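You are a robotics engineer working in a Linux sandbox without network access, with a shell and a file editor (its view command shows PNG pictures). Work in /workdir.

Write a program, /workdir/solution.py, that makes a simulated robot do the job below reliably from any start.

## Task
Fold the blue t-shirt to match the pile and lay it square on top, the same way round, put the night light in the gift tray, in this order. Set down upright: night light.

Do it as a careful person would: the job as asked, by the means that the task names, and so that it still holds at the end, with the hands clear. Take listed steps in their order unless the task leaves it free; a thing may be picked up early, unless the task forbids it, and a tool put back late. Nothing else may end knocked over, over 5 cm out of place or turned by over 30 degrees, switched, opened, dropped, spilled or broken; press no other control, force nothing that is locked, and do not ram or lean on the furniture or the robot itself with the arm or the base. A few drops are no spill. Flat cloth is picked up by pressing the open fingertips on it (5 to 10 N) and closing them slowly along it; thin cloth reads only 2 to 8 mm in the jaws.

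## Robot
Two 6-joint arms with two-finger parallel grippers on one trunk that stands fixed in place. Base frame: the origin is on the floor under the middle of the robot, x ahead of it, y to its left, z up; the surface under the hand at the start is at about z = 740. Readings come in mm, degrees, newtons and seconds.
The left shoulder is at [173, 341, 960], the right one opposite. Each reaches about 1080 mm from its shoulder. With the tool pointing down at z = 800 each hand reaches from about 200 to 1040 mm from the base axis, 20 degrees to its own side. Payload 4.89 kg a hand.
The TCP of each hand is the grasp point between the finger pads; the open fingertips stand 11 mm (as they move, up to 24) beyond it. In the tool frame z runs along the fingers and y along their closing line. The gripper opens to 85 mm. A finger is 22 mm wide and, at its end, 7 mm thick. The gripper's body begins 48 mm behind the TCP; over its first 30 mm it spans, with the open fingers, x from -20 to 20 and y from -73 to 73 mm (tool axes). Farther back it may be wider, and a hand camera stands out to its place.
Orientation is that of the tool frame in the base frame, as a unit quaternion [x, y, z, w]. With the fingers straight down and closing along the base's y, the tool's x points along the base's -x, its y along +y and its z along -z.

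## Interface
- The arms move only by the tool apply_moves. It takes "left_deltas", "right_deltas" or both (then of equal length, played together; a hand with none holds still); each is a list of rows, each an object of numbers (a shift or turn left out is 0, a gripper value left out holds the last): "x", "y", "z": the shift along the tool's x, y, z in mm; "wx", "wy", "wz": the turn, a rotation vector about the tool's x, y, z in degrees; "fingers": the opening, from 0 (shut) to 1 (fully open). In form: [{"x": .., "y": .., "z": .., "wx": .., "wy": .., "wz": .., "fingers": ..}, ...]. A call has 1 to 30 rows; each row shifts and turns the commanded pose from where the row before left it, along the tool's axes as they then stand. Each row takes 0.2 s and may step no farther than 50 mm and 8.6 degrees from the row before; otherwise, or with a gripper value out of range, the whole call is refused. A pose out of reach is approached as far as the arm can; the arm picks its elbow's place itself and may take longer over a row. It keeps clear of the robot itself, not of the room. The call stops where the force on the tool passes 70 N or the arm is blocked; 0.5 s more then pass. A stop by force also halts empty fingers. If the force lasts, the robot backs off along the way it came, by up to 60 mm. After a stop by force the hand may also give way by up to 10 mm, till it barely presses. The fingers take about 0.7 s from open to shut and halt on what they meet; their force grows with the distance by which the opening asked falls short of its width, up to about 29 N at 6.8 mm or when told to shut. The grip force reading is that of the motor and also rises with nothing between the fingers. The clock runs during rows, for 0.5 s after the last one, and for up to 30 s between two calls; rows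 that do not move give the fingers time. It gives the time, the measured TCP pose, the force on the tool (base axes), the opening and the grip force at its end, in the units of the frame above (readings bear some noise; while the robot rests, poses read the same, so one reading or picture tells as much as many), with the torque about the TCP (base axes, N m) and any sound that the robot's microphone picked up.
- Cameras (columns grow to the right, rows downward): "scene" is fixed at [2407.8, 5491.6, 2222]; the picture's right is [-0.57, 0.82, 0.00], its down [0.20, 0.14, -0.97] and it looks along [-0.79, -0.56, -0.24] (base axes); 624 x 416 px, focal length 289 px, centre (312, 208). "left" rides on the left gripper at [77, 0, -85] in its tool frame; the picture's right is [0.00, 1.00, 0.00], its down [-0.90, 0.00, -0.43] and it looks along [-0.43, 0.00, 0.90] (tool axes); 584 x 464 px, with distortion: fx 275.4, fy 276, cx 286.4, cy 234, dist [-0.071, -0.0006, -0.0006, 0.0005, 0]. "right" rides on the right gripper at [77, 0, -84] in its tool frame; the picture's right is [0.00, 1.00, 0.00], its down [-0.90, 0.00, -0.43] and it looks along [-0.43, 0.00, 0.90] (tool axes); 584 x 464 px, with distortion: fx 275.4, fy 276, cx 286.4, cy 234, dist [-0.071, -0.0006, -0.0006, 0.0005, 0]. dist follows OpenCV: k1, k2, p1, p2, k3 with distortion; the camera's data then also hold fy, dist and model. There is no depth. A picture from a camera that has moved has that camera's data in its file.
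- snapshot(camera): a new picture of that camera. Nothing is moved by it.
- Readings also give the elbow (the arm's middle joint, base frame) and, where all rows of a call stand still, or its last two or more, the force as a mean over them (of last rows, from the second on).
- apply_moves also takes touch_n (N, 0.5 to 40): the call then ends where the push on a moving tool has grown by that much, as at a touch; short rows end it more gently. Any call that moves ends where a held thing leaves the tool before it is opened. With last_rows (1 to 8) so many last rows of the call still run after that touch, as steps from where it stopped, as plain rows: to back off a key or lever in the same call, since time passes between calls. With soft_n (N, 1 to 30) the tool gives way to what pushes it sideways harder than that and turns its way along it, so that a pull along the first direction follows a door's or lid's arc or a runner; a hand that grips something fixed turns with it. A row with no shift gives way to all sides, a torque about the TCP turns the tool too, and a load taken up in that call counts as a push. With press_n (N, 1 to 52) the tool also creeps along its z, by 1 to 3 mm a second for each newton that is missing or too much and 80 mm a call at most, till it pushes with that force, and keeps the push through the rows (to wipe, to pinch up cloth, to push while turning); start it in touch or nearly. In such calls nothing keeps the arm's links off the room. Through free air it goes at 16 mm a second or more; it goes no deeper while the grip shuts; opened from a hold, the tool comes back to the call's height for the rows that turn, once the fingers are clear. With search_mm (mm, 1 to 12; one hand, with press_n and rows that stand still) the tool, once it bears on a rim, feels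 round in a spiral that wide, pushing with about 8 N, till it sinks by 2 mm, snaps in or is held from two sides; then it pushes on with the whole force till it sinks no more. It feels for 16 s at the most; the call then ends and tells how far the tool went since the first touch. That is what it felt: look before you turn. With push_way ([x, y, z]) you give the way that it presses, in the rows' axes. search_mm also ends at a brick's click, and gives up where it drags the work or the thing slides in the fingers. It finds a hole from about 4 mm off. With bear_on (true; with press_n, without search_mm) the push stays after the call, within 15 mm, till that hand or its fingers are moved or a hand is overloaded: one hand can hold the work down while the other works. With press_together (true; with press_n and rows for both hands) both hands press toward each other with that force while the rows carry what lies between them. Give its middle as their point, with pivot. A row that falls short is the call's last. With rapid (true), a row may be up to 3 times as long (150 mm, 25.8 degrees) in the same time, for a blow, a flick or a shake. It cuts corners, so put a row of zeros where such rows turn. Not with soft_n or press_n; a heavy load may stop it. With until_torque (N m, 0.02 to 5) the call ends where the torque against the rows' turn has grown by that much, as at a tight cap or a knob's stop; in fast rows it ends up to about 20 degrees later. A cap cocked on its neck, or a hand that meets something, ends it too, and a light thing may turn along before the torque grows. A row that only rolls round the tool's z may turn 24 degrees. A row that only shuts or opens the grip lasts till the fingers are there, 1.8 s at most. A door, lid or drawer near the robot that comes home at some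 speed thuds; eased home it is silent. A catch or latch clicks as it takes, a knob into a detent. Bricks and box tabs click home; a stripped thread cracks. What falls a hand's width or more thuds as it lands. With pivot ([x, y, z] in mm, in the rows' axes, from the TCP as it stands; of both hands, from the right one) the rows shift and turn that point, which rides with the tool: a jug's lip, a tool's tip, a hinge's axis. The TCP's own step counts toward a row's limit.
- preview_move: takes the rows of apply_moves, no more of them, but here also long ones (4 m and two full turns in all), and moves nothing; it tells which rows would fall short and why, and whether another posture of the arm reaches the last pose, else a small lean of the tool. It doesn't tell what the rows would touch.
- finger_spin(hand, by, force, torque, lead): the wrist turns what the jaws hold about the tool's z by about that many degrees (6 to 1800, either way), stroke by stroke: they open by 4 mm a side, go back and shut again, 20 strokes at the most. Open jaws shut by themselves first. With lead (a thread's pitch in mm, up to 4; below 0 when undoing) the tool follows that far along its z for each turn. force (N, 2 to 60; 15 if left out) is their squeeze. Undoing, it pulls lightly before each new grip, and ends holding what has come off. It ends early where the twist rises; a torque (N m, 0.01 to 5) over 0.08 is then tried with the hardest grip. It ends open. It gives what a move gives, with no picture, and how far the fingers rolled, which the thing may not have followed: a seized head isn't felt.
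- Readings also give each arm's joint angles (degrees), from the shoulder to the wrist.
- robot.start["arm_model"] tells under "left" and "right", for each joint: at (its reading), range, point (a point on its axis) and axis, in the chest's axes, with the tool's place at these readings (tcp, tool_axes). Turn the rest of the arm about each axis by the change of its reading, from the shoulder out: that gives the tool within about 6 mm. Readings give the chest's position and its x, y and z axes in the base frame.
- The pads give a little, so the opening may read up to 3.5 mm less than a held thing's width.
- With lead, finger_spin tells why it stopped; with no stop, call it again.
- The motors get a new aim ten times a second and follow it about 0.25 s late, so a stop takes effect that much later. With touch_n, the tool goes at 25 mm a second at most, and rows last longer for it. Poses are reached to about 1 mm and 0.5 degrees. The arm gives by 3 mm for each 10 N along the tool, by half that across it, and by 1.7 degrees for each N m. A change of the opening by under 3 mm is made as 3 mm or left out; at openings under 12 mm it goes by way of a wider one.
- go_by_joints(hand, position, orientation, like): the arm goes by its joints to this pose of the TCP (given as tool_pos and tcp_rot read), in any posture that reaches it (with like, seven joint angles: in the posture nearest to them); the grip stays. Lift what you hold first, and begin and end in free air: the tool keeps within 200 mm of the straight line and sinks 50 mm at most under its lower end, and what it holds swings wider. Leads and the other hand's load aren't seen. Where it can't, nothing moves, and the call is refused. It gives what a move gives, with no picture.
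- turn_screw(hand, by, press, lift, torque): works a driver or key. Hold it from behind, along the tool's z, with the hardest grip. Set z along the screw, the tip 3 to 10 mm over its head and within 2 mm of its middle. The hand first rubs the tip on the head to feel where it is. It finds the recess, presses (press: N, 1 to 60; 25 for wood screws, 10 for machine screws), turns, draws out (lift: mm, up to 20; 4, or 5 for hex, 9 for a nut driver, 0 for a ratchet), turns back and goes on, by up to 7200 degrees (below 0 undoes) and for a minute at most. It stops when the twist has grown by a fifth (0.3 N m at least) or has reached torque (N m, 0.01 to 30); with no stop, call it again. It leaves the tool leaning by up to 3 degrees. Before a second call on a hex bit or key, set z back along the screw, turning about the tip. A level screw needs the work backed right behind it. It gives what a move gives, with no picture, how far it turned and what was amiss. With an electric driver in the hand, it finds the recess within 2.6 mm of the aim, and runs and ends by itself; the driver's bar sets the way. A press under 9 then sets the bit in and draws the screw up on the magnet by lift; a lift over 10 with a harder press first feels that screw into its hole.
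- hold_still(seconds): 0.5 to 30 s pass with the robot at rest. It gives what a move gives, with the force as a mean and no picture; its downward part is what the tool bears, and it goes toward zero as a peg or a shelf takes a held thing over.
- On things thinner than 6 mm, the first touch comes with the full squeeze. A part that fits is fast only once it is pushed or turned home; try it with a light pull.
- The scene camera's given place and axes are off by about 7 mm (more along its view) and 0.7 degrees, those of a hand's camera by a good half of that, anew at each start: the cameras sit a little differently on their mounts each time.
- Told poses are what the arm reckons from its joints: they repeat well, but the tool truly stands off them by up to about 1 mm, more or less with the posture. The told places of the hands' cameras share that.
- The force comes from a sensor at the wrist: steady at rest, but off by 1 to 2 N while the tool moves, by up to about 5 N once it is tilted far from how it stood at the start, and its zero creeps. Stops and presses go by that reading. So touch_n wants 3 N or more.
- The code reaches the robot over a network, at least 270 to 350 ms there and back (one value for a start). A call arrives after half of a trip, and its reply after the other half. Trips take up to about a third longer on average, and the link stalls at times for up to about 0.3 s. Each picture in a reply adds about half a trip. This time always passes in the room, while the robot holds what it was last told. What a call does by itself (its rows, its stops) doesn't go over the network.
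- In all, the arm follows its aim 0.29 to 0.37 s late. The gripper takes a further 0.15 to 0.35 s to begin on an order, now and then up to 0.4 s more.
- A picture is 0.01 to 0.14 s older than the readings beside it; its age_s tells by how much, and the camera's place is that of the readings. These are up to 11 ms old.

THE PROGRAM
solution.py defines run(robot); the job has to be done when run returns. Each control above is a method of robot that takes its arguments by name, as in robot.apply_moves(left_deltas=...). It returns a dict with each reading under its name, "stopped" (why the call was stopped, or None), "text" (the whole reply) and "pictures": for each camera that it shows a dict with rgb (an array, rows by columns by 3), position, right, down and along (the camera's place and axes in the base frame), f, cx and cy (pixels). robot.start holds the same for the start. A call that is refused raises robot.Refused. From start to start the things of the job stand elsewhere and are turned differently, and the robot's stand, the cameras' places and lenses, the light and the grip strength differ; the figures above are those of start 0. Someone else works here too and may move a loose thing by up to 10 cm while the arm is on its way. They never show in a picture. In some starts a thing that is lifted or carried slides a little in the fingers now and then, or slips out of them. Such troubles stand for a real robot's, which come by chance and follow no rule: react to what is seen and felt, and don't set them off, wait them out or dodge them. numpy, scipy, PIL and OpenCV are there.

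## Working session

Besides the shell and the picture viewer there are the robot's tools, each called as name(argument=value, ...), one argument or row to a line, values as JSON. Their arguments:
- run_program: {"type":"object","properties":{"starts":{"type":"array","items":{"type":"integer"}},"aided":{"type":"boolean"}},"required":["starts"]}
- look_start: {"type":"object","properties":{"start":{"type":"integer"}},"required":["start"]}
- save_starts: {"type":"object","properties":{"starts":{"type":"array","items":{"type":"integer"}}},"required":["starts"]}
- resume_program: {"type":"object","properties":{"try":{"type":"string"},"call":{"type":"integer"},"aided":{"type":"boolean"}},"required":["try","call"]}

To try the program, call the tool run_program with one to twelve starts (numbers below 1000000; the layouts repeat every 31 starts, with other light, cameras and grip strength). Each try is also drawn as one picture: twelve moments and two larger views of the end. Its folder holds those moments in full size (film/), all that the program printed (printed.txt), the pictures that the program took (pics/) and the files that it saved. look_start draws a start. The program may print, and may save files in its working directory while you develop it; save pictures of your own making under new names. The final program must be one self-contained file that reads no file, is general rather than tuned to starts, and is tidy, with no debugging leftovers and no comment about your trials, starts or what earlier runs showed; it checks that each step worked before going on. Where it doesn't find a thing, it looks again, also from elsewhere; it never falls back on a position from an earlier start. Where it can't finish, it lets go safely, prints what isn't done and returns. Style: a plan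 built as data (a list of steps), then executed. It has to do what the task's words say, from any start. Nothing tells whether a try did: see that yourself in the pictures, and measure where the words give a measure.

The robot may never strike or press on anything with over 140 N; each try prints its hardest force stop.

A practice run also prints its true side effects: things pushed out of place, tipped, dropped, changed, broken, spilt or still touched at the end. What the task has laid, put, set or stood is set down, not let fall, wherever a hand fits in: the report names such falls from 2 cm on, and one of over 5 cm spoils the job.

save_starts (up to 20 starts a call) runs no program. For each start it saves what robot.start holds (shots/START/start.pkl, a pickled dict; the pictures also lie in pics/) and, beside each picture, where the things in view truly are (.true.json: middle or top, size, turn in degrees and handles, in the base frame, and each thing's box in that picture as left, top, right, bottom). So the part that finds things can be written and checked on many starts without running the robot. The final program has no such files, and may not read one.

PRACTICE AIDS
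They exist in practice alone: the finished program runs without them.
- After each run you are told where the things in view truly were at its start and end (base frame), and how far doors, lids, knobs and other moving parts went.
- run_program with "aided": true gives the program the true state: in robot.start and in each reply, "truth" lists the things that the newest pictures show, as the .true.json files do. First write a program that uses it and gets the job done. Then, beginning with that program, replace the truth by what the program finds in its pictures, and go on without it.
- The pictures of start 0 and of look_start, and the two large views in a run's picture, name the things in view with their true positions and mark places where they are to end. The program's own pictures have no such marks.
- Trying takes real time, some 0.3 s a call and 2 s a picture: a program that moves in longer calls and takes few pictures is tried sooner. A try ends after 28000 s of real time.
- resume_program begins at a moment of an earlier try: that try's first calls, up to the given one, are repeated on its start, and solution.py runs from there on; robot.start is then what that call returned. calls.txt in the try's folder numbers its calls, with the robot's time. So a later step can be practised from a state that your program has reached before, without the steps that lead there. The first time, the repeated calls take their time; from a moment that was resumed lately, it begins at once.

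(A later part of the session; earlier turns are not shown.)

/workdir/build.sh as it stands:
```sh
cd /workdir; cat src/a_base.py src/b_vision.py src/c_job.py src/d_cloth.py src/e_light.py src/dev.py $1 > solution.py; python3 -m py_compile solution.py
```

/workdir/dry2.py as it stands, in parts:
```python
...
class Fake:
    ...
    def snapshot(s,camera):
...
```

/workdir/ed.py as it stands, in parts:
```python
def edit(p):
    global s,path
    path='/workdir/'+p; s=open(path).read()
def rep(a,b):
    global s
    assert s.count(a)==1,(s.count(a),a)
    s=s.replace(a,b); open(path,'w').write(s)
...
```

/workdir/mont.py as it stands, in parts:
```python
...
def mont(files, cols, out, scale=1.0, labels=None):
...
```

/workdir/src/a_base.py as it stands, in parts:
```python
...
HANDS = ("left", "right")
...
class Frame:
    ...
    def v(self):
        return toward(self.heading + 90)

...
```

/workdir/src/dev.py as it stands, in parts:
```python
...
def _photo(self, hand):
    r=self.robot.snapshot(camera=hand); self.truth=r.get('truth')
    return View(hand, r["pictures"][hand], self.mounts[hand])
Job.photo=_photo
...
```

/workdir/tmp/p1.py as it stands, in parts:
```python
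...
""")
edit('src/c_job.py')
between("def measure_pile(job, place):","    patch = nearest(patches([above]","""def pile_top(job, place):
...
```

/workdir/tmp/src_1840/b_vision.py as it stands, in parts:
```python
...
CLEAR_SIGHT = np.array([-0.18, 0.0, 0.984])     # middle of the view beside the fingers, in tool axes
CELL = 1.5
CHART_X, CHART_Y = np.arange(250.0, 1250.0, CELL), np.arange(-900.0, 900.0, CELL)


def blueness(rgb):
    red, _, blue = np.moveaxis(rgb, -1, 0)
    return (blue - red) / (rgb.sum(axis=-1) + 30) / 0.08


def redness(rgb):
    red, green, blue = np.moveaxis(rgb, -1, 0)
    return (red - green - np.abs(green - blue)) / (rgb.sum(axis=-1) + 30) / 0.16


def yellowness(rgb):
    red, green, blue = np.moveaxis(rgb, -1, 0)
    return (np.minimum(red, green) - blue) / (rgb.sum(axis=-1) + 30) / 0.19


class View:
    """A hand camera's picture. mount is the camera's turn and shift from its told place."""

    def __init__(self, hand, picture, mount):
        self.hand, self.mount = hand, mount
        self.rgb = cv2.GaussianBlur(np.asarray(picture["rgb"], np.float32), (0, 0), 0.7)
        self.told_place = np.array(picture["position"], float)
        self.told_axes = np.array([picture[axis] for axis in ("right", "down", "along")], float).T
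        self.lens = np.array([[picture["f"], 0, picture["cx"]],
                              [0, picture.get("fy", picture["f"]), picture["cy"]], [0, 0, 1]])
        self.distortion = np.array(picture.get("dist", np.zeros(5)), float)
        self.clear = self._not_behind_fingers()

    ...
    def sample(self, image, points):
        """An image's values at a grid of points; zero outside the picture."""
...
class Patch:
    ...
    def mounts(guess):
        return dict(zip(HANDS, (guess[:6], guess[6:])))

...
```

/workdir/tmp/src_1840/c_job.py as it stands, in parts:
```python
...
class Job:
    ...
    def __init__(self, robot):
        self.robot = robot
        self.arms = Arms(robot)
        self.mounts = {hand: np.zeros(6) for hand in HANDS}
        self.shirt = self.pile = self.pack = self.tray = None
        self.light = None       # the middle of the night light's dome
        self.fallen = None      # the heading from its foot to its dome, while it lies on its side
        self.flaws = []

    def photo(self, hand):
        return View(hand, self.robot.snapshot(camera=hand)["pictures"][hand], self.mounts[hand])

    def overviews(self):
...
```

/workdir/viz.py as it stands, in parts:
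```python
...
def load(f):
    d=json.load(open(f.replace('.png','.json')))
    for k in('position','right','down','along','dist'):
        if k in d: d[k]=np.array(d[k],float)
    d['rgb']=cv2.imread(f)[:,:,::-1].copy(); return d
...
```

View /workdir/tmp/m2.png

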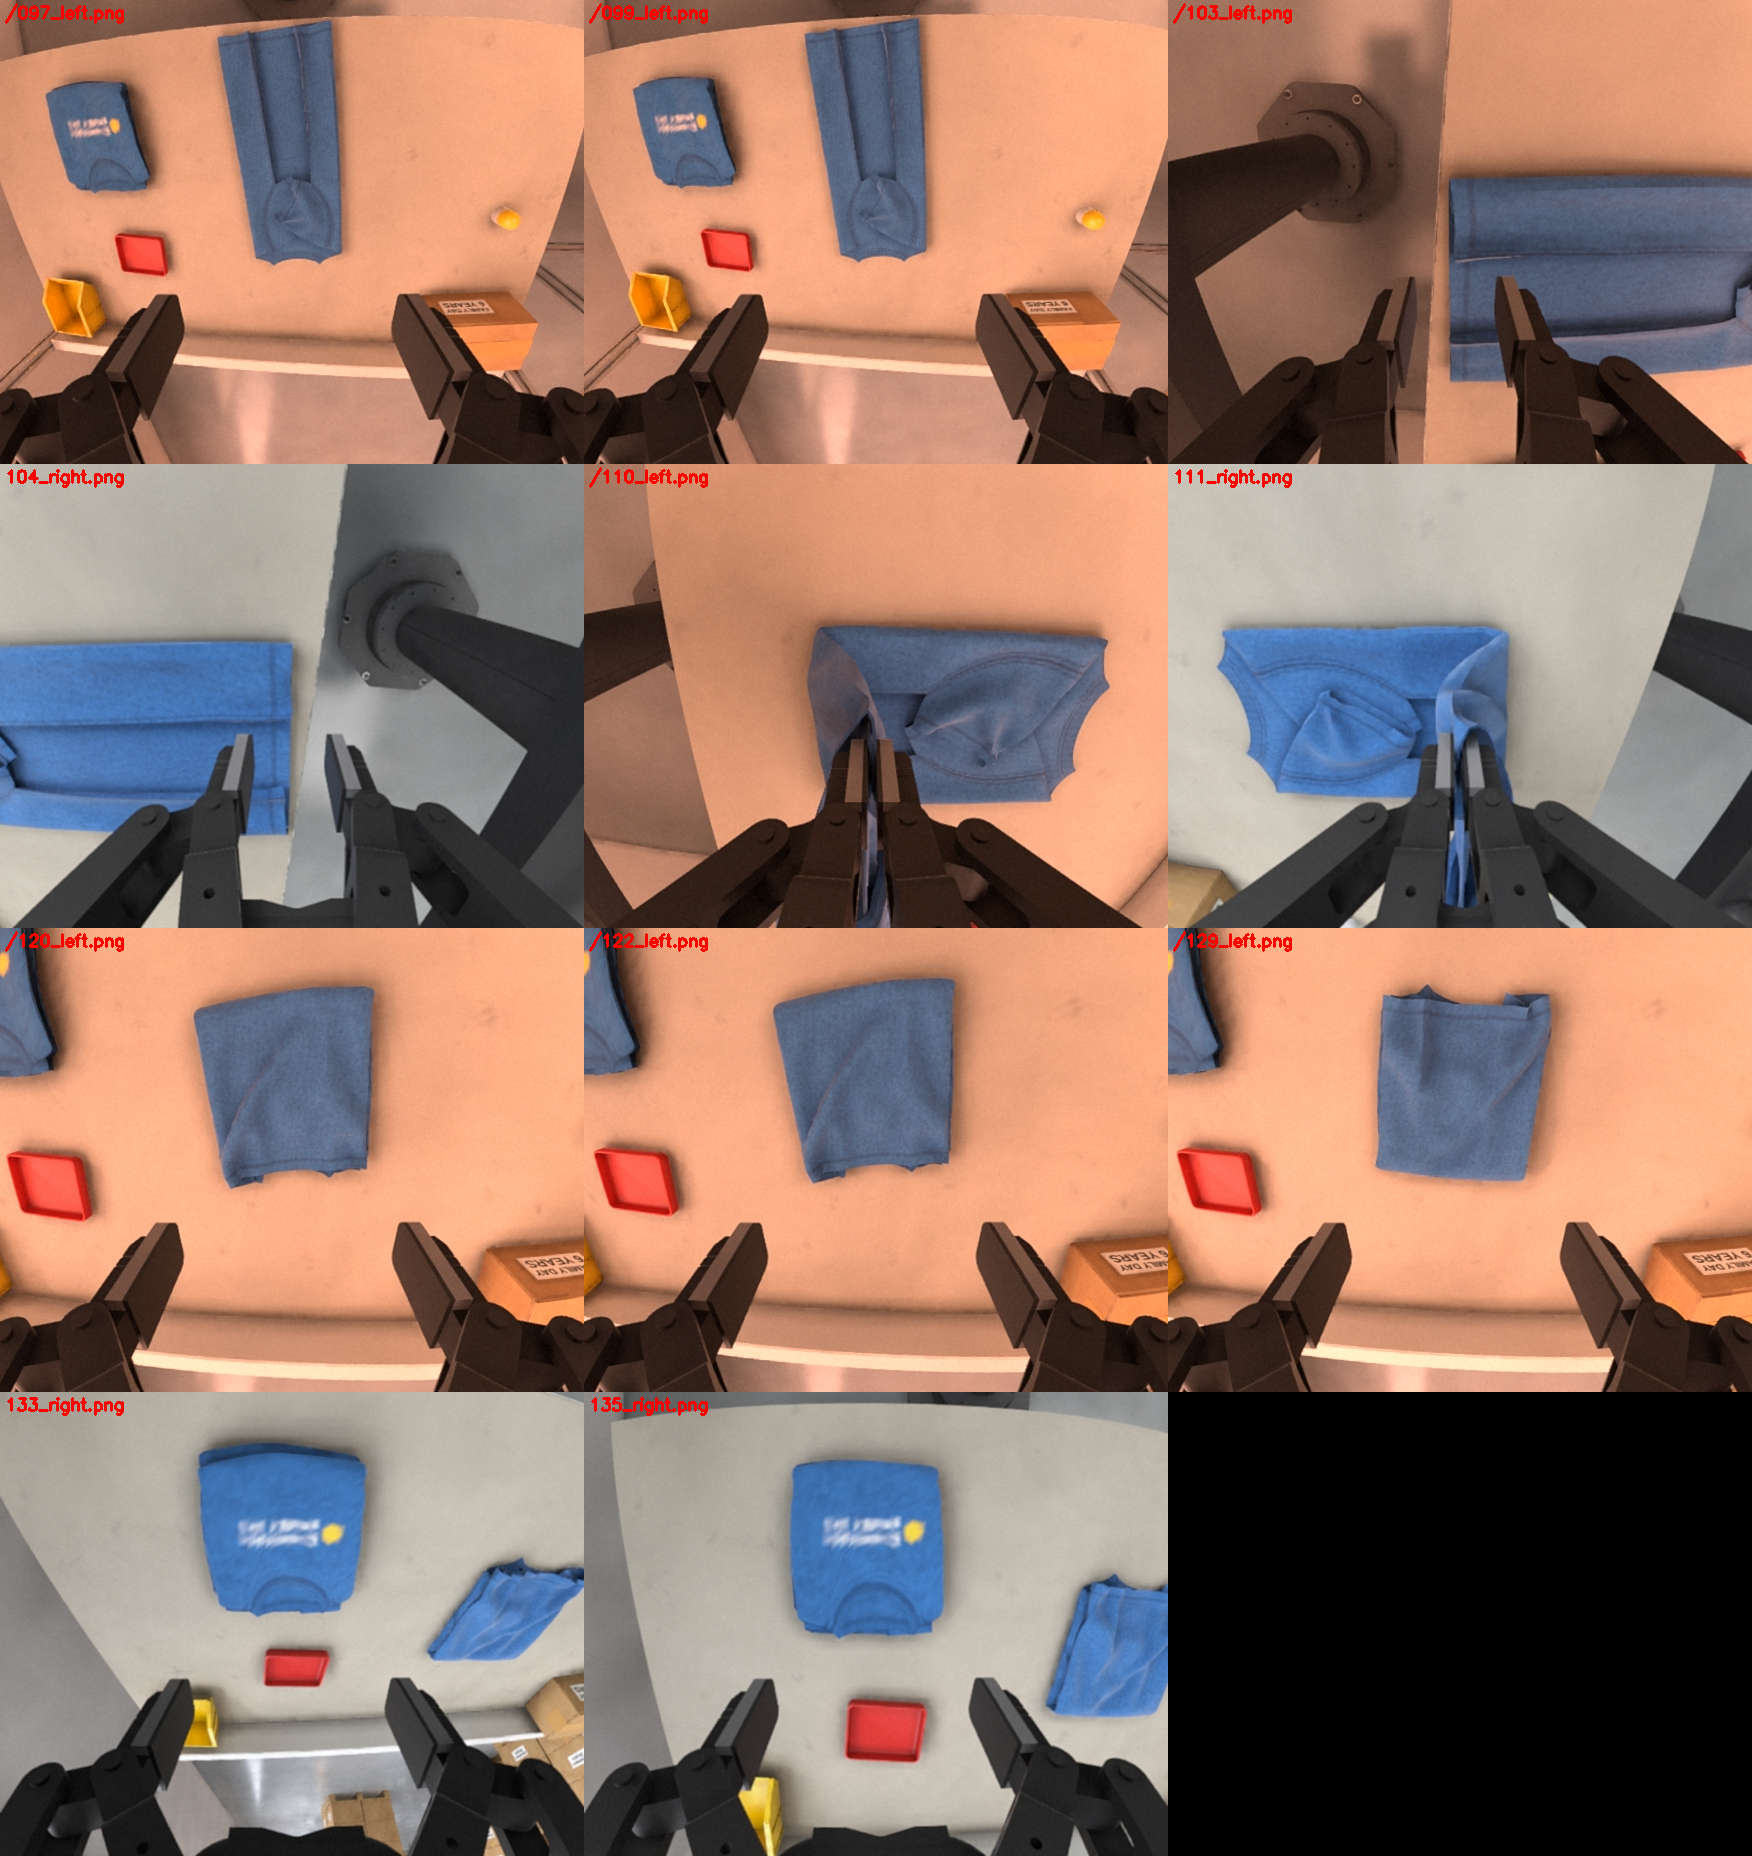

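View /workdir/tmp/m1.png

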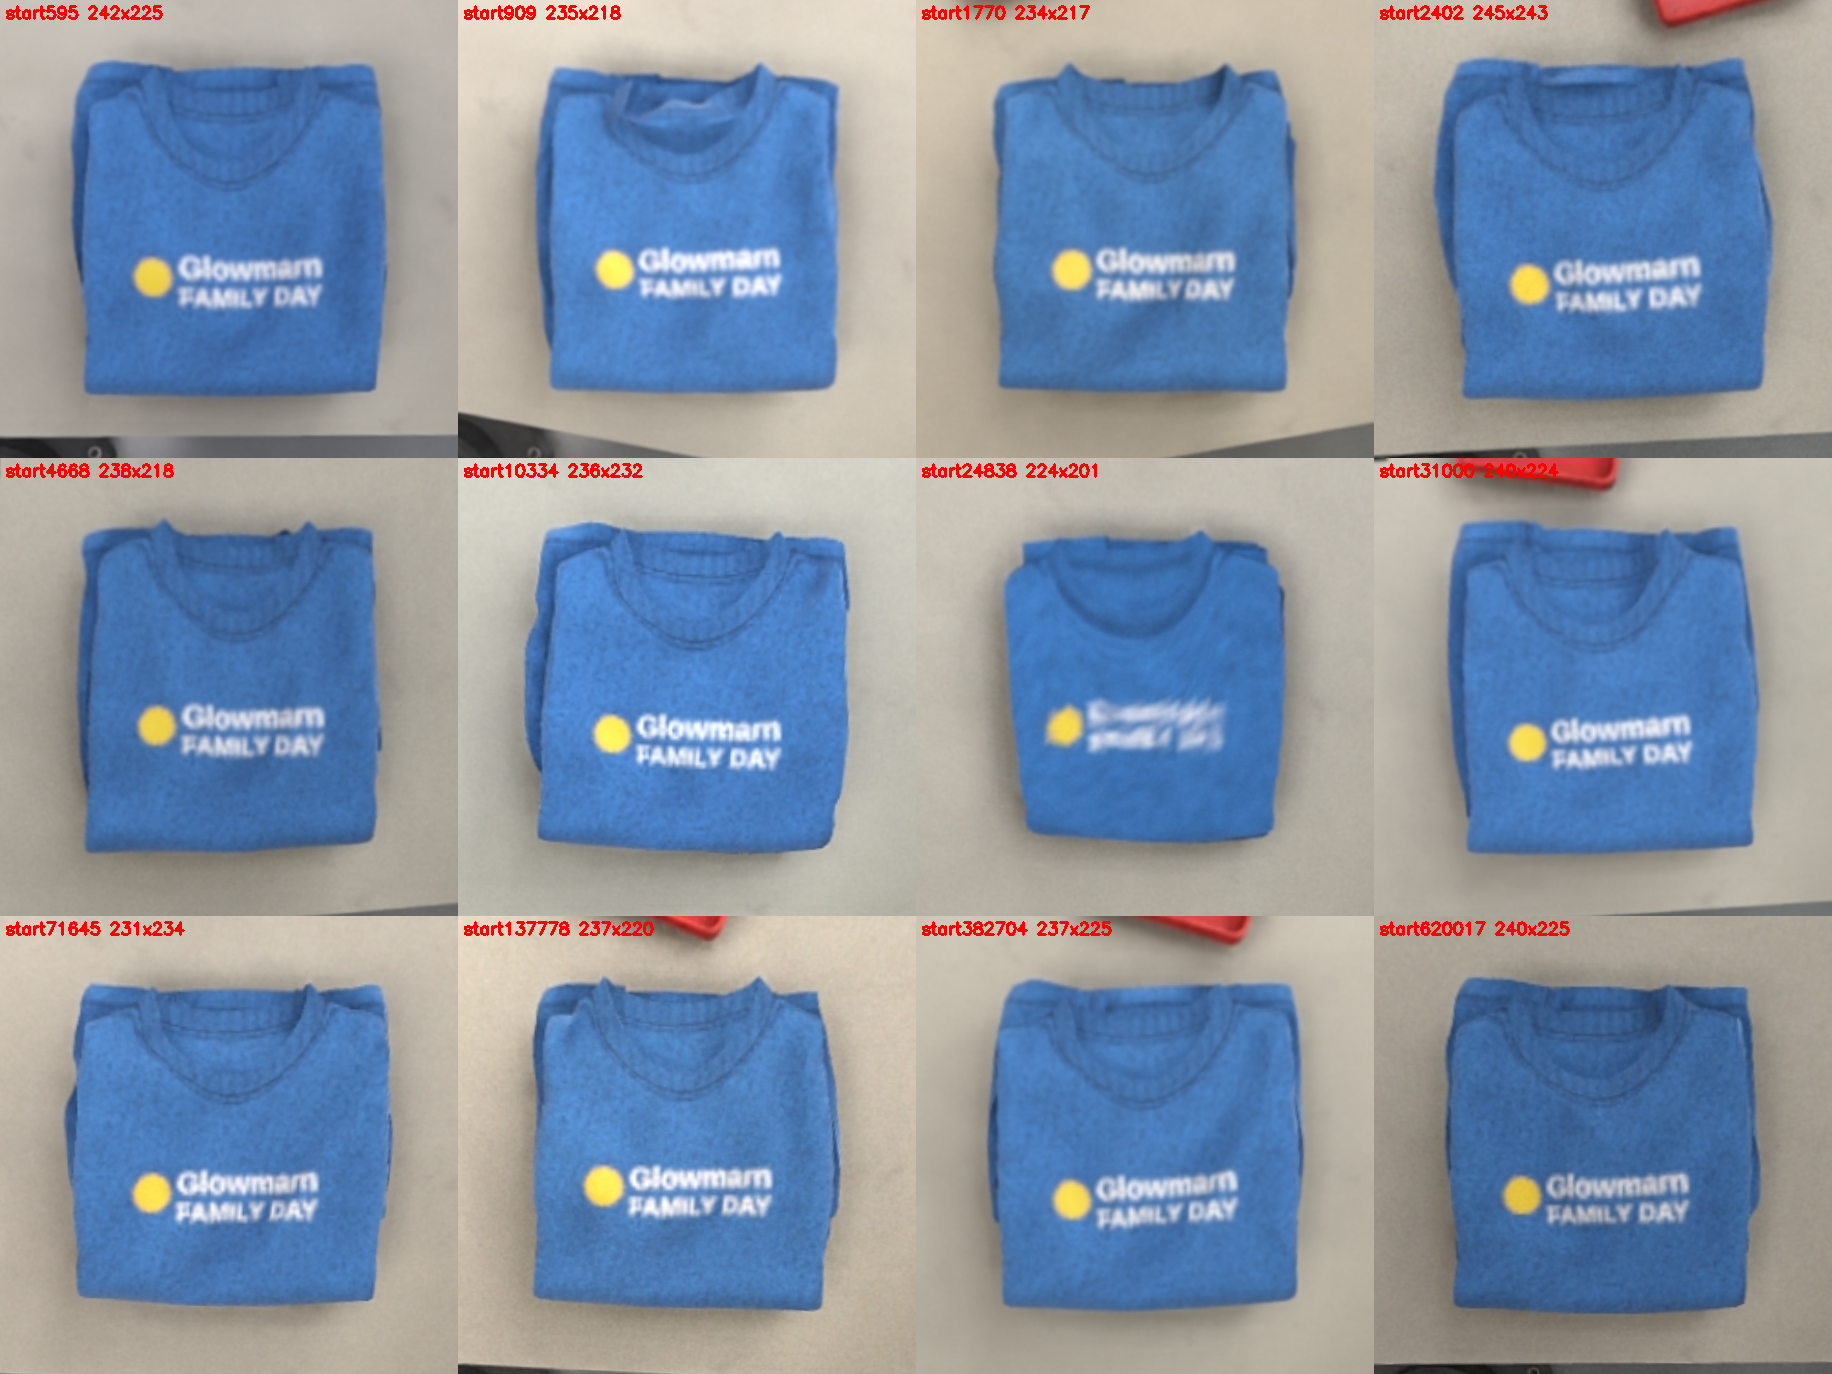

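```bash
cd /workdir; cat viz.py | head -30; cat > t14.py <<'EOF'
import glob,cv2,viz,json
exec(open('src/a_base.py').read()+open('src/b_vision.py').read())
from mont import mont
ims=[]
for n in ('138_left','142_left','143_right','081_left'):
    p=viz.load(f'runs/066_start24838/pics/{n}.png'); v=View('left',p,np.zeros(6)); im=np.asarray(p['rgb'])[...,::-1].copy()
    ims.append(im); b=blueness(v.rgb); ims.append(cv2.cvtColor((np.clip(b,0,2)*60+(b>1)*120).astype('u1'),cv2.COLOR_GRAY2BGR))
mont(ims,4,'tmp/m2.png',1,labels=['']*8)
rows=[]; seen=set()
for d in sorted(glob.glob('runs/*')):
    n=d.split('start')[-1]
    if n in seen: continue
    fs=[d+'/pics/002_left.png',d+'/pics/003_right.png']
    try: ps=[viz.load(f) for f in fs]
    except Exception: continue
    if abs(ps[0]['position'][2]-1288)>30: continue
    seen.add(n)
    for h,p in zip(HANDS,ps):
        rgb=np.asarray(p['rgb'],np.float32); v=View(h,p,np.zeros(6))
        g=np.stack(np.broadcast_arrays(np.arange(430,950,5.)[None],np.arange(-500,500,5.)[:,None],740.),-1)
        s=v.sample(v.rgb,g)[v.sample(v.clear,g)>.99]
        t=np.median(s[s[:,0]>np.median(s[:,0])],axis=0); sh=np.median(s[np.argsort((s[:,0]-s[:,2])/(s.sum(1)+30))[:len(s)//6]],axis=0)
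        px=rgb.reshape(-1,3); t2=np.median(px[px[:,0]>np.percentile(px[:,0],70)],axis=0)
        rows.append((n,h,t,sh,t2))
pickle=__import__('pickle'); pickle.dump(rows,open('tmp/casts.pkl','wb'))
print(len(rows))
rows.sort(key=lambda r:blueness(r[3]))
for r in rows[:10]+rows[len(rows)//2:len(rows)//2+2]+rows[-8:]: print(r[0],r[1],r[2].round(),r[3].round(),r[4].round(),'table b %.2f r %.2f y %.2f shirt b %.2f'%(blueness(r[2]),redness(r[2]),yellowness(r[2]),blueness(r[3])))
T=np.array([r[2]/r[2].mean() for r in rows]); print(np.percentile(T,[0,5,50,95,100],axis=0))
EOF
python3 t14.py
```

```text
import json,cv2,numpy as np,sys
from mont import mont
def load(f):
    d=json.load(open(f.replace('.png','.json')))
    for k in('position','right','down','along','dist'):
        if k in d: d[k]=np.array(d[k],float)
    d['rgb']=cv2.imread(f)[:,:,::-1].copy(); return d
def project(p,P):
    Q=np.asarray(P,float)-p['position']
    z=Q@p['along']; x=Q@p['right']/z; y=Q@p['down']/z
    r2=x*x+y*y
    k1,k2,p1,p2,k3=p.get('dist',np.zeros(5))
    g=1+r2*(k1+r2*(k2+r2*k3))
    u=p['cx']+p['f']*(x*g+2*p1*x*y+p2*(r2+2*x*x)); v=p['cy']+p.get('fy',p['f'])*(y*g+p1*(r2+2*y*y)+2*p2*x*y)
    bad=(z<1)|(r2>3)
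    return np.where(bad,-1,u),np.where(bad,-1,v)
def ortho(p,x0,x1,y0,y1,z=742,s=1.0,grid=True):
    xs=np.arange(x1,x0,-1/s); ys=np.arange(y1,y0,-1/s)
    X,Y=np.meshgrid(xs,ys,indexing='ij')
    u,v=project(p,np.stack([X,Y,np.full_like(X,z)],-1))
    im=cv2.remap(p['rgb'],u.astype('f4'),v.astype('f4'),cv2.INTER_CUBIC)[:,:,::-1].copy()
    if grid:
        for x in range(int(x0)//50*50,int(x1)+1,50):
            r=int((x1-x)*s); 
            for y in range(int(y0)//50*50,int(y1)+1,50):
                c=int((y1-y)*s); cv2.drawMarker(im,(c,r),(0,0,255) if x%100==0 and y%100==0 else (0,200,255),cv2.MARKER_CROSS,5,1)
            if x%100==0: cv2.putText(im,str(x),(0,r),0,0.4,(0,0,255),1)
        for y in range(int(y0)//100*100,int(y1)+1,100):
            cv2.putText(im,str(y),(int((y1-y)*s),im.shape[0]-4),0,0.4,(0,0,255),1)
    return im
232
24838 left [225. 154. 117.] [ 84.  98. 123.] [228. 156. 118.] table b -2.58 r 0.41 y 0.37 shirt b 1.44
101 right [228. 190. 164.] [ 87. 124. 175.] [226. 188. 162.] table b -1.31 r 0.11 y 0.23 shirt b 2.66
124 left [217. 197. 161.] [ 82. 129. 170.] [219. 199. 161.] table b -1.16 r -0.17 y 0.32 shirt b 2.68
96 left [181. 156. 136.] [ 68. 102. 146.] [182. 157. 137.] table b -1.13 r 0.06 y 0.21 shirt b 2.83
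101 left [208. 191. 160.] [ 79. 126. 171.] [209. 193. 161.] table b -1.02 r -0.16 y 0.28 shirt b 2.84
4668 left [223. 195. 170.] [ 84. 126. 179.] [224. 195. 170.] table b -1.08 r 0.03 y 0.21 shirt b 2.84
44 left [210. 188. 164.] [ 80. 123. 174.] [210. 188. 165.] table b -0.98 r -0.02 y 0.21 shirt b 2.89
81 right [220. 194. 169.] [ 80. 124. 177.] [217. 191. 166.] table b -1.05 r 0.01 y 0.22 shirt b 2.94
382704 left [224. 198. 176.] [ 83. 127. 183.] [225. 199. 176.] table b -0.96 r 0.03 y 0.19 shirt b 2.94
44 right [216. 194. 173.] [ 83. 129. 188.] [216. 194. 175.] table b -0.87 r 0.02 y 0.18 shirt b 3.05
315 right [206. 196. 182.] [ 80. 132. 199.] [207. 198. 184.] table b -0.49 r -0.05 y 0.12 shirt b 3.39
20 left [174. 167. 154.] [ 64. 107. 162.] [175. 167. 154.] table b -0.47 r -0.07 y 0.13 shirt b 3.39
343 left [181. 185. 176.] [ 67. 121. 187.] [181. 185. 177.] table b -0.11 r -0.13 y 0.05 shirt b 3.71
7 left [179. 180. 173.] [ 64. 115. 180.] [182. 183. 175.] table b -0.13 r -0.09 y 0.05 shirt b 3.72
95 right [203. 202. 190.] [ 71. 129. 198.] [203. 202. 191.] table b -0.27 r -0.10 y 0.10 shirt b 3.72
213 right [206. 198. 199.] [ 78. 130. 213.] [206. 198. 200.] table b -0.13 r 0.07 y -0.01 shirt b 3.75
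0 right [185. 184. 174.] [ 65. 120. 186.] [184. 183. 174.] table b -0.24 r -0.08 y 0.09 shirt b 3.76
89 right [182. 188. 181.] [ 69. 125. 196.] [181. 187. 181.] table b -0.02 r -0.14 y 0.01 shirt b 3.78
124 right [226. 228. 218.] [ 80. 147. 228.] [226. 229. 220.] table b -0.14 r -0.11 y 0.06 shirt b 3.82
311 right [193. 204. 200.] [ 72. 134. 213.] [191. 202. 199.] table b 0.15 r -0.15 y -0.06 shirt b 3.91
[[0.96928298 0.93072766 0.7058351 ]
 [1.02120401 0.99748273 0.89196519]
 [1.05828553 1.01098216 0.93103024]
 [1.10587337 1.02376418 0.96226274]
 [1.36343706 1.03780389 1.00605619]]
```

View /workdir/tmp/m2.png

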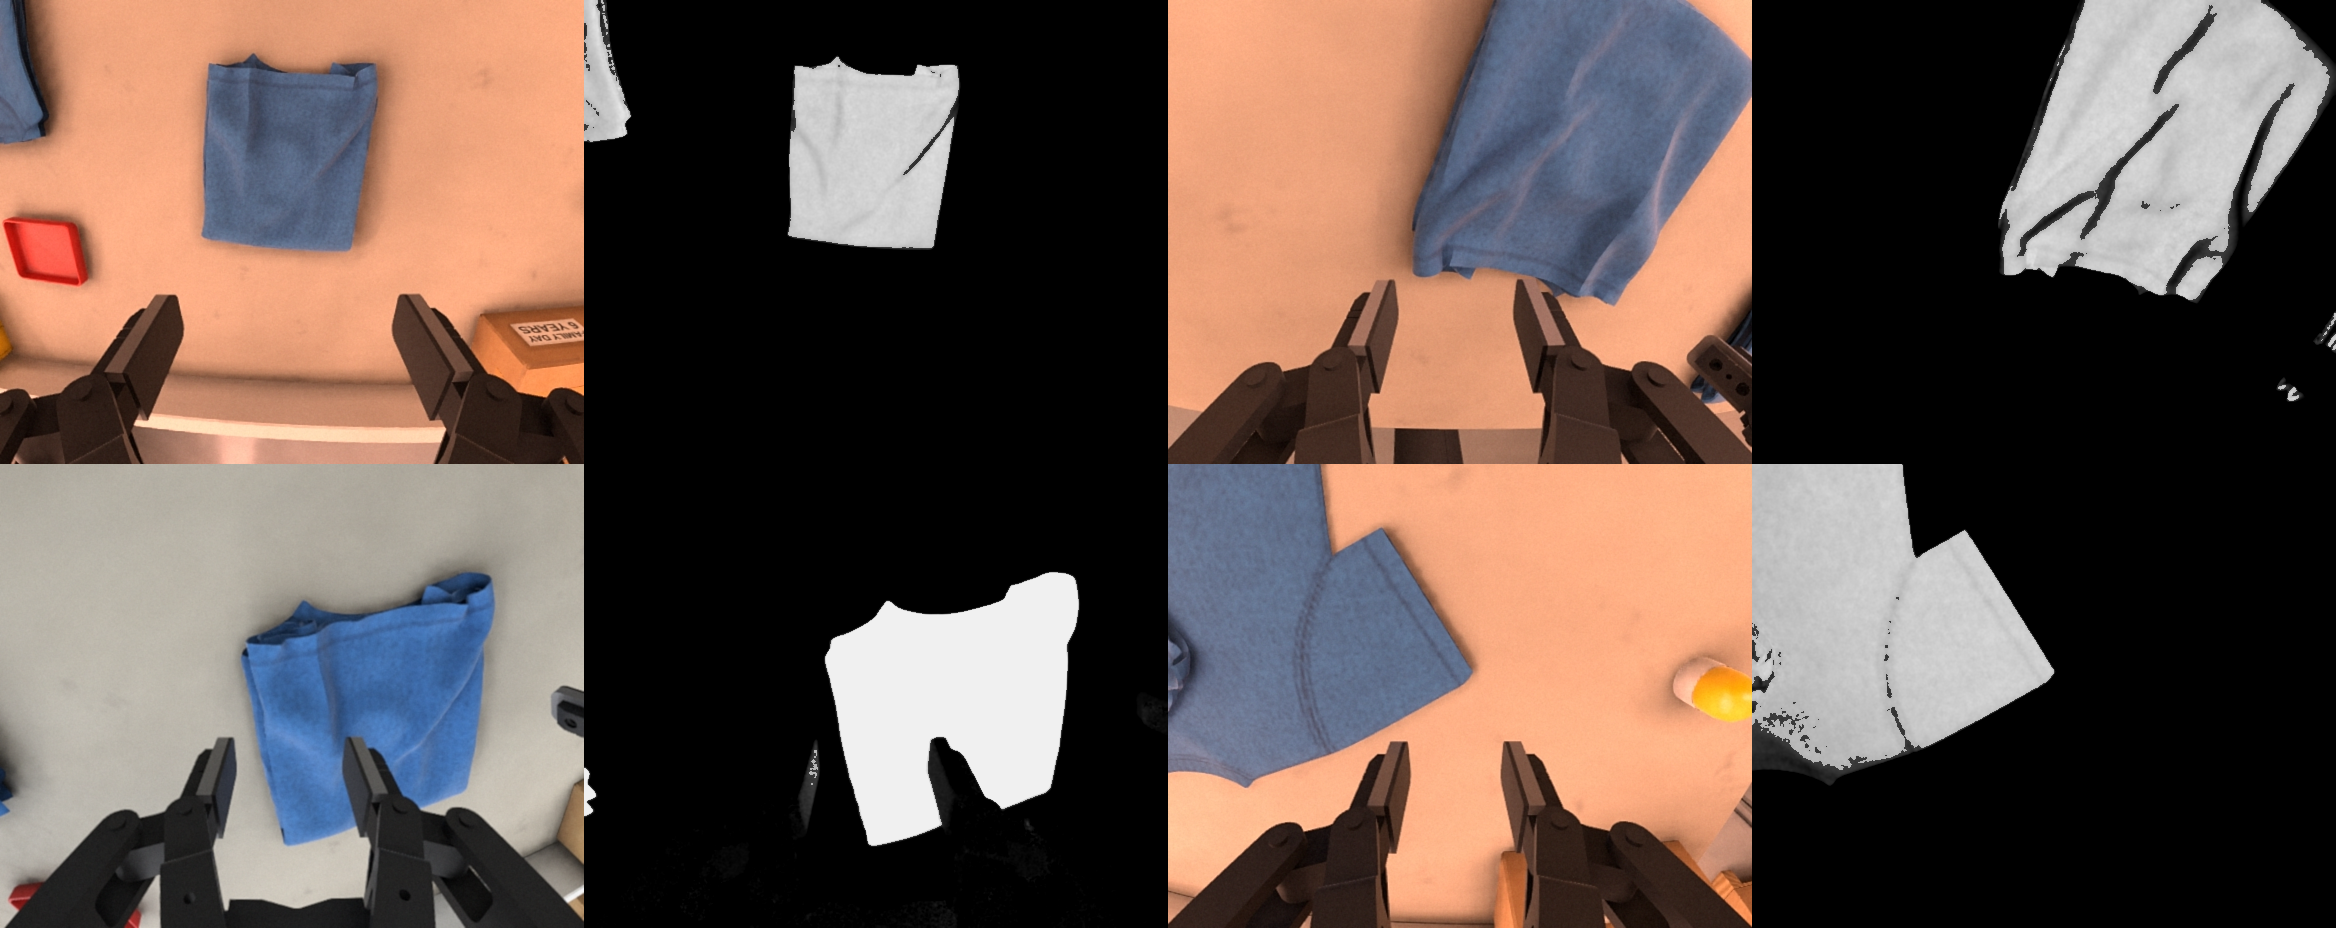

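```bash
cd /workdir; cat > t15.py <<'EOF'
import glob,cv2,viz,json,numpy as np
np.set_printoptions(precision=2,suppress=True,linewidth=200)
def table(rgb):
    px=rgb.reshape(-1,3).astype(float); return np.median(px[px[:,0]>=np.percentile(px[:,0],70)],axis=0)
for d,h in (('066_start24838','left'),('066_start24838','right'),('066_start4668','left')):
    T=np.array([table(cv2.imread(f)[...,::-1]) for f in sorted(glob.glob(f'runs/{d}/pics/*{h}.png'))])
    print(d,h,'bright',T.mean(1).round().astype(int)); print('  b/r',T[:,2]/T[:,0])
rows=[];seen=set()
for d in sorted(glob.glob('runs/*')+glob.glob('shots/*')):
    n=d.replace('/','start').split('start')[-1]
    if n in seen: continue
    seen.add(n)
    for h in('left','right','scene'):
        im=cv2.imread(f'{d}/pics/000_{h}.png')
        if im is None: continue
        g=im[...,1].astype('f4'); hp=g-cv2.GaussianBlur(g,(0,0),2); t=table(im[...,::-1])
        gm=np.hypot(cv2.Sobel(g,cv2.CV_32F,1,0),cv2.Sobel(g,cv2.CV_32F,0,1)); g2=cv2.GaussianBlur(g,(0,0),2); gm2=np.hypot(cv2.Sobel(g2,cv2.CV_32F,1,0),cv2.Sobel(g2,cv2.CV_32F,0,1))
        rows.append((n,h,t.mean(),t[2]/t[0],t[1]*2/(t[0]+t[2]),1.48*np.median(abs(hp)),np.percentile(gm,99.7)/np.percentile(gm2,99.7)))
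for cams in (('left','right'),('scene',)):
  R=[r for r in rows if r[1] in cams]; A=np.array([r[2:] for r in R]); print(cams,len(R)); print(np.percentile(A,[0,1,5,50,95,99,100],axis=0))
  for k in range(5): o=np.argsort(A[:,k]); print(k,[(R[i][0],R[i][1][0],round(A[i,k],2)) for i in list(o[:3])+list(o[-3:])])
EOF
python3 t15.py | sed 's/np.float64//g'
```

```text
066_start24838 left bright [180 167 176 193 179 173 169 183 169 184 189 152 180 181 189 181 184 160 178 190 185 193 184 178 180 180 185 172 191 160 187 170]
  b/r [0.53 0.52 0.52 0.55 0.52 0.52 0.52 0.52 0.52 0.52 0.53 0.53 0.52 0.52 0.53 0.52 0.52 0.53 0.53 0.54 0.52 0.55 0.52 0.52 0.52 0.52 0.52 0.52 0.54 0.52 0.53 0.52]
066_start24838 right bright [176 191 200 200 201 170 194 197 184 176 193 189 187 181 198 191 201 183 196 190 203 187 184 182 188 188]
  b/r [0.91 0.91 0.9  0.9  0.9  0.9  0.91 0.9  0.91 0.92 0.92 0.91 0.9  0.91 0.91 0.91 0.92 0.91 0.91 0.92 0.91 0.9  0.92 0.91 0.9  0.91]
066_start4668 left bright [180 196 219 196 185 216 184 201 201 182 222 197 202 203 207 198 199 212 214 220 217 184 190 206 205 195]
  b/r [0.76 0.75 0.77 0.76 0.76 0.76 0.75 0.75 0.76 0.77 0.76 0.76 0.76 0.76 0.76 0.76 0.77 0.76 0.77 0.77 0.77 0.77 0.76 0.76 0.76 0.76]
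('left', 'right') 234
[[122.33   0.53   0.91   0.97   1.68]
 [146.66   0.74   0.98   1.13   1.7 ]
 [161.22   0.82   1.     1.19   1.75]
 [185.67   0.89   1.02   1.86   2.04]
 [212.67   0.95   1.04   2.89   2.43]
 [224.56   1.     1.06   3.07   2.64]
 [241.     1.05   1.06   3.26   3.8 ]]
0 [('31', 'r', (122.33)), ('315', 'l', (131.0)), ('620017', 'r', (145.67)), ('64', 'l', (224.67)), ('14', 'r', (233.33)), ('124', 'r', (241.0))]
1 [('24838', 'l', (0.53)), ('101', 'r', (0.72)), ('124', 'l', (0.73)), ('89', 'r', (1.01)), ('120', 'l', (1.01)), ('311', 'r', (1.05))]
2 [('24838', 'l', (0.91)), ('101', 'r', (0.97)), ('213', 'r', (0.98)), ('137', 'l', (1.06)), ('95', 'l', (1.06)), ('75', 'l', (1.06))]
3 [('315', 'l', (0.97)), ('275', 'l', (1.07)), ('21', 'l', (1.11)), ('137778', 'r', (3.09)), ('64', 'l', (3.16)), ('2', 'r', (3.26))]
4 [('291', 'r', (1.68)), ('27', 'r', (1.69)), ('71', 'l', (1.7)), ('311', 'l', (2.64)), ('2', 'l', (3.4)), ('2', 'r', (3.8))]
('scene',) 117
[[119.     0.78   0.97   1.28   2.56]
 [123.59   0.81   0.97   1.47   2.57]
 [145.53   0.88   0.98   1.62   2.64]
 [171.     0.95   1.     2.47   3.03]
 [197.6    1.02   1.02   3.71   3.47]
 [206.28   1.04   1.02   3.82   3.62]
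 [215.     1.11   1.02   4.17   3.64]]
0 [('31', 's', (119.0)), ('17', 's', (121.67)), ('103', 's', (133.67)), ('291', 's', (206.0)), ('151', 's', (206.33)), ('124', 's', (215.0))]
1 [('64', 's', (0.78)), ('103', 's', (0.8)), ('136', 's', (0.86)), ('46', 's', (1.04)), ('71', 's', (1.04)), ('311', 's', (1.11))]
2 [('103', 's', (0.97)), ('291', 's', (0.97)), ('64', 's', (0.97)), ('24838', 's', (1.02)), ('79', 's', (1.02)), ('34', 's', (1.02))]
3 [('31', 's', (1.28)), ('5', 's', (1.46)), ('39', 's', (1.5)), ('15', 's', (3.8)), ('136', 's', (3.82)), ('101', 's', (4.17))]
4 [('31', 's', (2.56)), ('39', 's', (2.57)), ('23', 's', (2.58)), ('14', 's', (3.56)), ('101', 's', (3.63)), ('137778', 's', (3.64))]
```

```bash
cd /workdir; python3 - <<'EOF'
exec(open('ed.py').read())
edit('src/b_vision.py')
rep("CELL = 1.5\n","TABLE_TINT = np.array([1.06, 1.01, 0.93])       # the beige top, seen without a colour cast\nCELL = 1.5\n")
rep("def blueness(rgb):",'''def white_balance(rgb):
    """The gains that rid a camera of its colour cast, from a picture whose brightest part is the table."""
    pixels = np.reshape(rgb, (-1, 3))
    table = np.median(pixels[pixels[:, 1] >= np.percentile(pixels[:, 1], 70)], axis=0) + 1
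    return TABLE_TINT * table.mean() / table


def blueness(rgb):''')
rep('''mount is the camera's turn and shift from its told place."""

    def __init__(self, hand, picture, mount):''','''mount is the camera's turn and shift from its told place, gains its balance."""

    def __init__(self, hand, picture, mount, gains):''')
rep('np.asarray(picture["rgb"], np.float32), (0, 0), 0.7)','np.asarray(picture["rgb"] * gains, np.float32), (0, 0), 0.7)')
edit('src/c_job.py')
rep("        self.shirt = self.pile =","        self.gains = {}         # each camera's white balance, from its first overview\n        self.shirt = self.pile =")
rep('''        return View(hand, self.robot.snapshot(camera=hand)["pictures"][hand], self.mounts[hand])
''','''        picture = self.robot.snapshot(camera=hand)["pictures"][hand]
        if hand not in self.gains:
            self.gains[hand] = white_balance(picture["rgb"])
        return View(hand, picture, self.mounts[hand], self.gains[hand])
''')
edit('src/dev.py')
rep('''    return View(hand, r["pictures"][hand], self.mounts[hand])''','''    if hand not in self.gains: self.gains[hand]=white_balance(r["pictures"][hand]["rgb"])
    return View(hand, r["pictures"][hand], self.mounts[hand], self.gains[hand])''')
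edit('fin2.py')
rep("np.zeros(6))","np.zeros(6),white_balance(viz.load(d+'/pics/003_right.png')['rgb']))")
EOF
cat > t16.py <<'EOF'
import glob,cv2,viz,json,sys
exec(open('src/a_base.py').read()+open('src/b_vision.py').read())
from mont import mont
d='runs/066_start24838'; G=white_balance(viz.load(d+'/pics/002_left.png')['rgb']); print(G)
ims=[]
for n in ('002_left','142_left','081_left','036_left','038_left','110_left'):
    p=viz.load(f'{d}/pics/{n}.png'); v=View('left',p,np.zeros(6),G)
    ims.append(v.rgb[...,::-1].clip(0,255).astype('u1')); ims.append((np.stack([blueness(v.rgb)>1,yellowness(v.rgb)>1,redness(v.rgb)>1],-1)*200+50*v.clear[...,None]).astype('u1'))
mont(ims,4,'tmp/m2.png',0.8,labels=['']*12)
A=[]
for d in sorted(glob.glob('runs/0[456]*')):
    for f in ('002_left','003_right'):
        try: p=viz.load(f'{d}/pics/{f}.png')
        except Exception: continue
        if abs(p['position'][2]-1288)<30: A.append(white_balance(p['rgb']))
print(len(A),np.percentile(A,[0,1,5,50,95,99,100],axis=0))
EOF
python3 t16.py
```

```text
[0.78260234 1.0829087  1.30458333]
186 [[0.78260234 0.97312698 0.92225   ]
 [0.92854843 0.97672481 0.93938084]
 [0.96801764 0.98587934 0.95927684]
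 [1.0103125  1.00022736 0.99011441]
 [1.0432269  1.01396059 1.02900502]
 [1.06339744 1.02588136 1.10825   ]
 [1.09496528 1.0829087  1.30458333]]
```

View /workdir/tmp/m2.png

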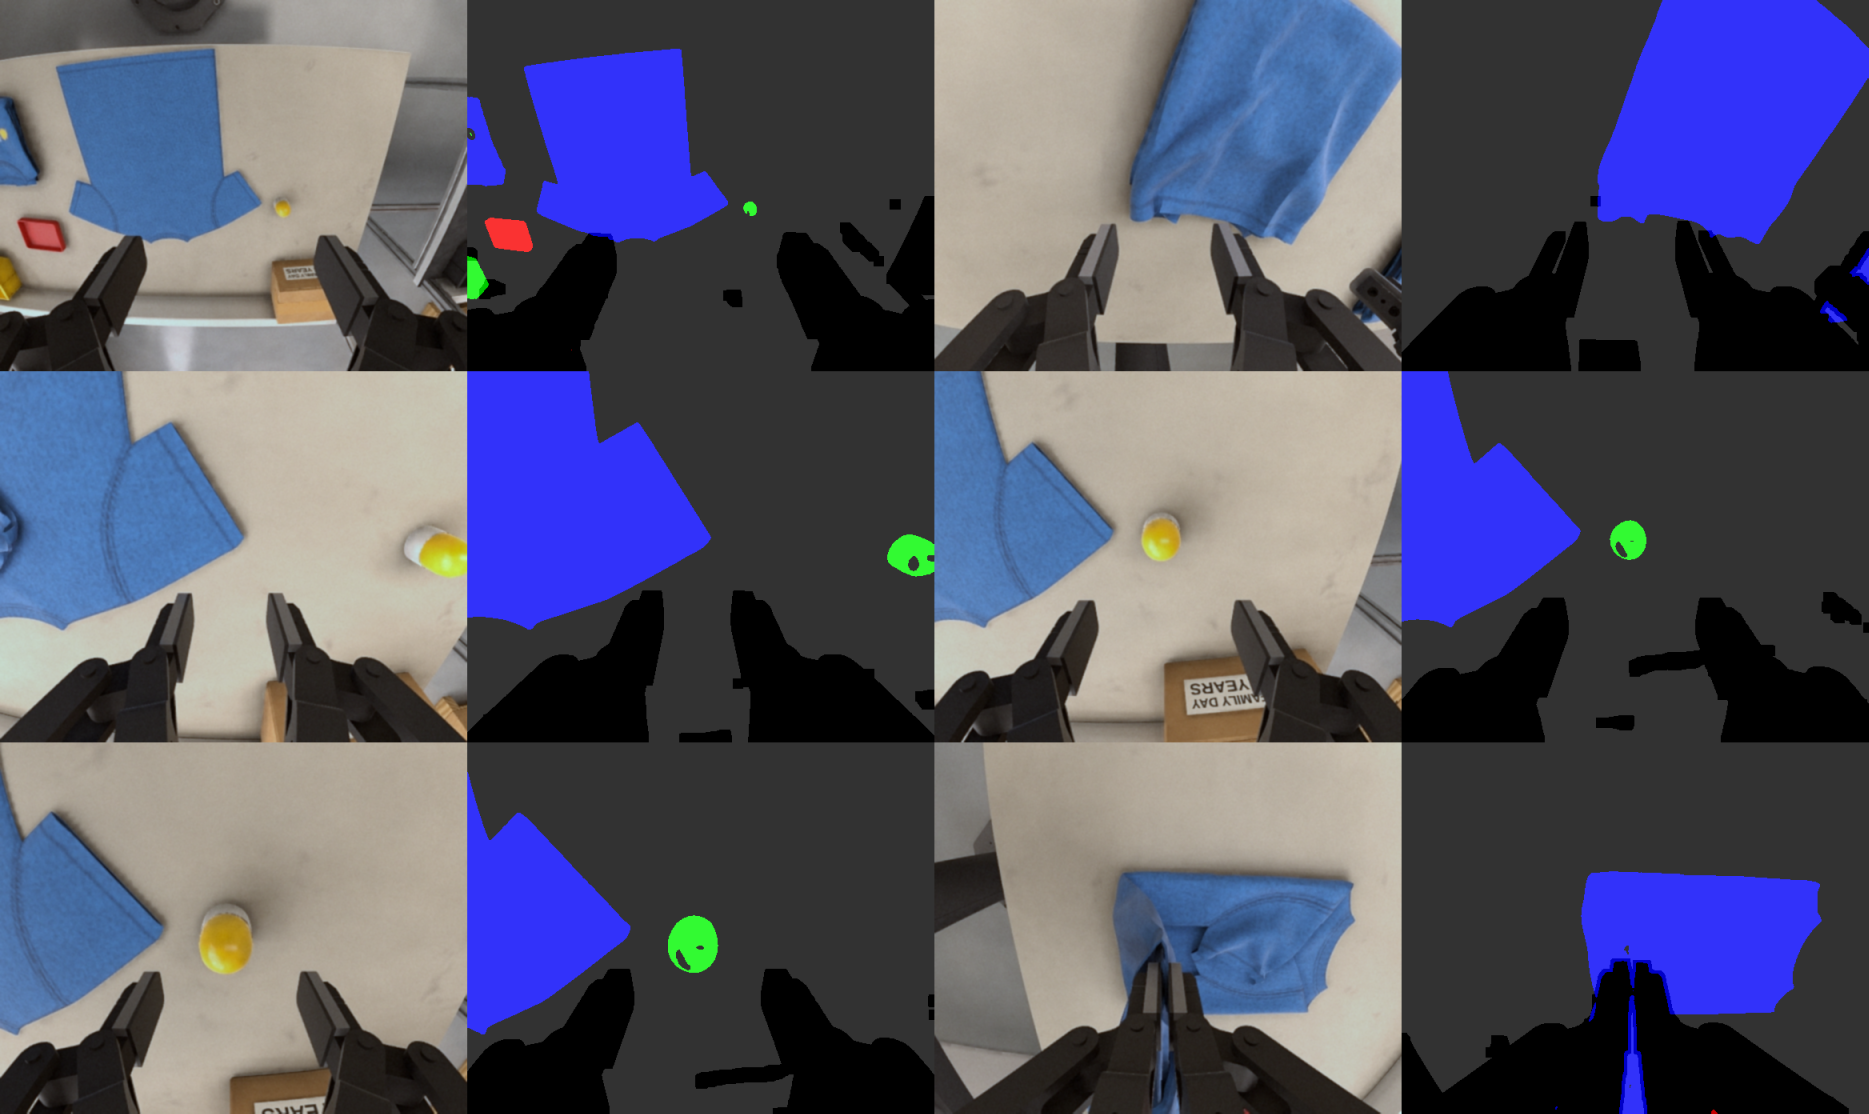

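save_starts(
  starts=[5001,5102,5203,5304,5405,5506,5607,5708,5809,5910,6011,6112,6213,6314,6415,6516,6617,6718,6819,6920],
)

```text
shots/5001: start.pkl, pics/000_scene.true.json, pics/000_right.true.json, pics/000_left.true.json
shots/5102: start.pkl, pics/000_scene.true.json, pics/000_right.true.json, pics/000_left.true.json
shots/5203: start.pkl, pics/000_scene.true.json, pics/000_right.true.json, pics/000_left.true.json
shots/5304: start.pkl, pics/000_scene.true.json, pics/000_right.true.json, pics/000_left.true.json
shots/5405: start.pkl, pics/000_scene.true.json, pics/000_right.true.json, pics/000_left.true.json
shots/5506: start.pkl, pics/000_scene.true.json, pics/000_right.true.json, pics/000_left.true.json
shots/5607: start.pkl, pics/000_scene.true.json, pics/000_right.true.json, pics/000_left.true.json
shots/5708: start.pkl, pics/000_scene.true.json, pics/000_right.true.json, pics/000_left.true.json
shots/5809: start.pkl, pics/000_scene.true.json, pics/000_right.true.json, pics/000_left.true.json
shots/5910: start.pkl, pics/000_scene.true.json, pics/000_right.true.json, pics/000_left.true.json
shots/6011: start.pkl, pics/000_scene.true.json, pics/000_right.true.json, pics/000_left.true.json
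shots/6112: start.pkl, pics/000_scene.true.json, pics/000_right.true.json, pics/000_left.true.json
shots/6213: start.pkl, pics/000_scene.true.json, pics/000_right.true.json, pics/000_left.true.json
shots/6314: start.pkl, pics/000_scene.true.json, pics/000_right.true.json, pics/000_left.true.json
shots/6415: start.pkl, pics/000_scene.true.json, pics/000_right.true.json, pics/000_left.true.json
shots/6516: start.pkl, pics/000_scene.true.json, pics/000_right.true.json, pics/000_left.true.json
shots/6617: start.pkl, pics/000_scene.true.json, pics/000_right.true.json, pics/000_left.true.json
shots/6718: start.pkl, pics/000_scene.true.json, pics/000_right.true.json, pics/000_left.true.json
shots/6819: start.pkl, pics/000_scene.true.json, pics/000_right.true.json, pics/000_left.true.json
shots/6920: start.pkl, pics/000_scene.true.json, pics/000_right.true.json, pics/000_left.true.json
```

save_starts(
  starts=[70001,70102,70203,70304,70405,70506,70607,70708,70809,70910,71011,71112,71213,71314,71415,71516,71617,71718,71819,71920],
)

```text
shots/70001: start.pkl, pics/000_scene.true.json, pics/000_right.true.json, pics/000_left.true.json
shots/70102: start.pkl, pics/000_scene.true.json, pics/000_right.true.json, pics/000_left.true.json
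shots/70203: start.pkl, pics/000_scene.true.json, pics/000_right.true.json, pics/000_left.true.json
shots/70304: start.pkl, pics/000_scene.true.json, pics/000_right.true.json, pics/000_left.true.json
shots/70405: start.pkl, pics/000_scene.true.json, pics/000_right.true.json, pics/000_left.true.json
shots/70506: start.pkl, pics/000_scene.true.json, pics/000_right.true.json, pics/000_left.true.json
shots/70607: start.pkl, pics/000_scene.true.json, pics/000_right.true.json, pics/000_left.true.json
shots/70708: start.pkl, pics/000_scene.true.json, pics/000_right.true.json, pics/000_left.true.json
shots/70809: start.pkl, pics/000_scene.true.json, pics/000_right.true.json, pics/000_left.true.json
shots/70910: start.pkl, pics/000_scene.true.json, pics/000_right.true.json, pics/000_left.true.json
shots/71011: start.pkl, pics/000_scene.true.json, pics/000_right.true.json, pics/000_left.true.json
shots/71112: start.pkl, pics/000_scene.true.json, pics/000_right.true.json, pics/000_left.true.json
shots/71213: start.pkl, pics/000_scene.true.json, pics/000_right.true.json, pics/000_left.true.json
shots/71314: start.pkl, pics/000_scene.true.json, pics/000_right.true.json, pics/000_left.true.json
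shots/71415: start.pkl, pics/000_scene.true.json, pics/000_right.true.json, pics/000_left.true.json
shots/71516: start.pkl, pics/000_scene.true.json, pics/000_right.true.json, pics/000_left.true.json
shots/71617: start.pkl, pics/000_scene.true.json, pics/000_right.true.json, pics/000_left.true.json
shots/71718: start.pkl, pics/000_scene.true.json, pics/000_right.true.json, pics/000_left.true.json
shots/71819: start.pkl, pics/000_scene.true.json, pics/000_right.true.json, pics/000_left.true.json
shots/71920: start.pkl, pics/000_scene.true.json, pics/000_right.true.json, pics/000_left.true.json
```

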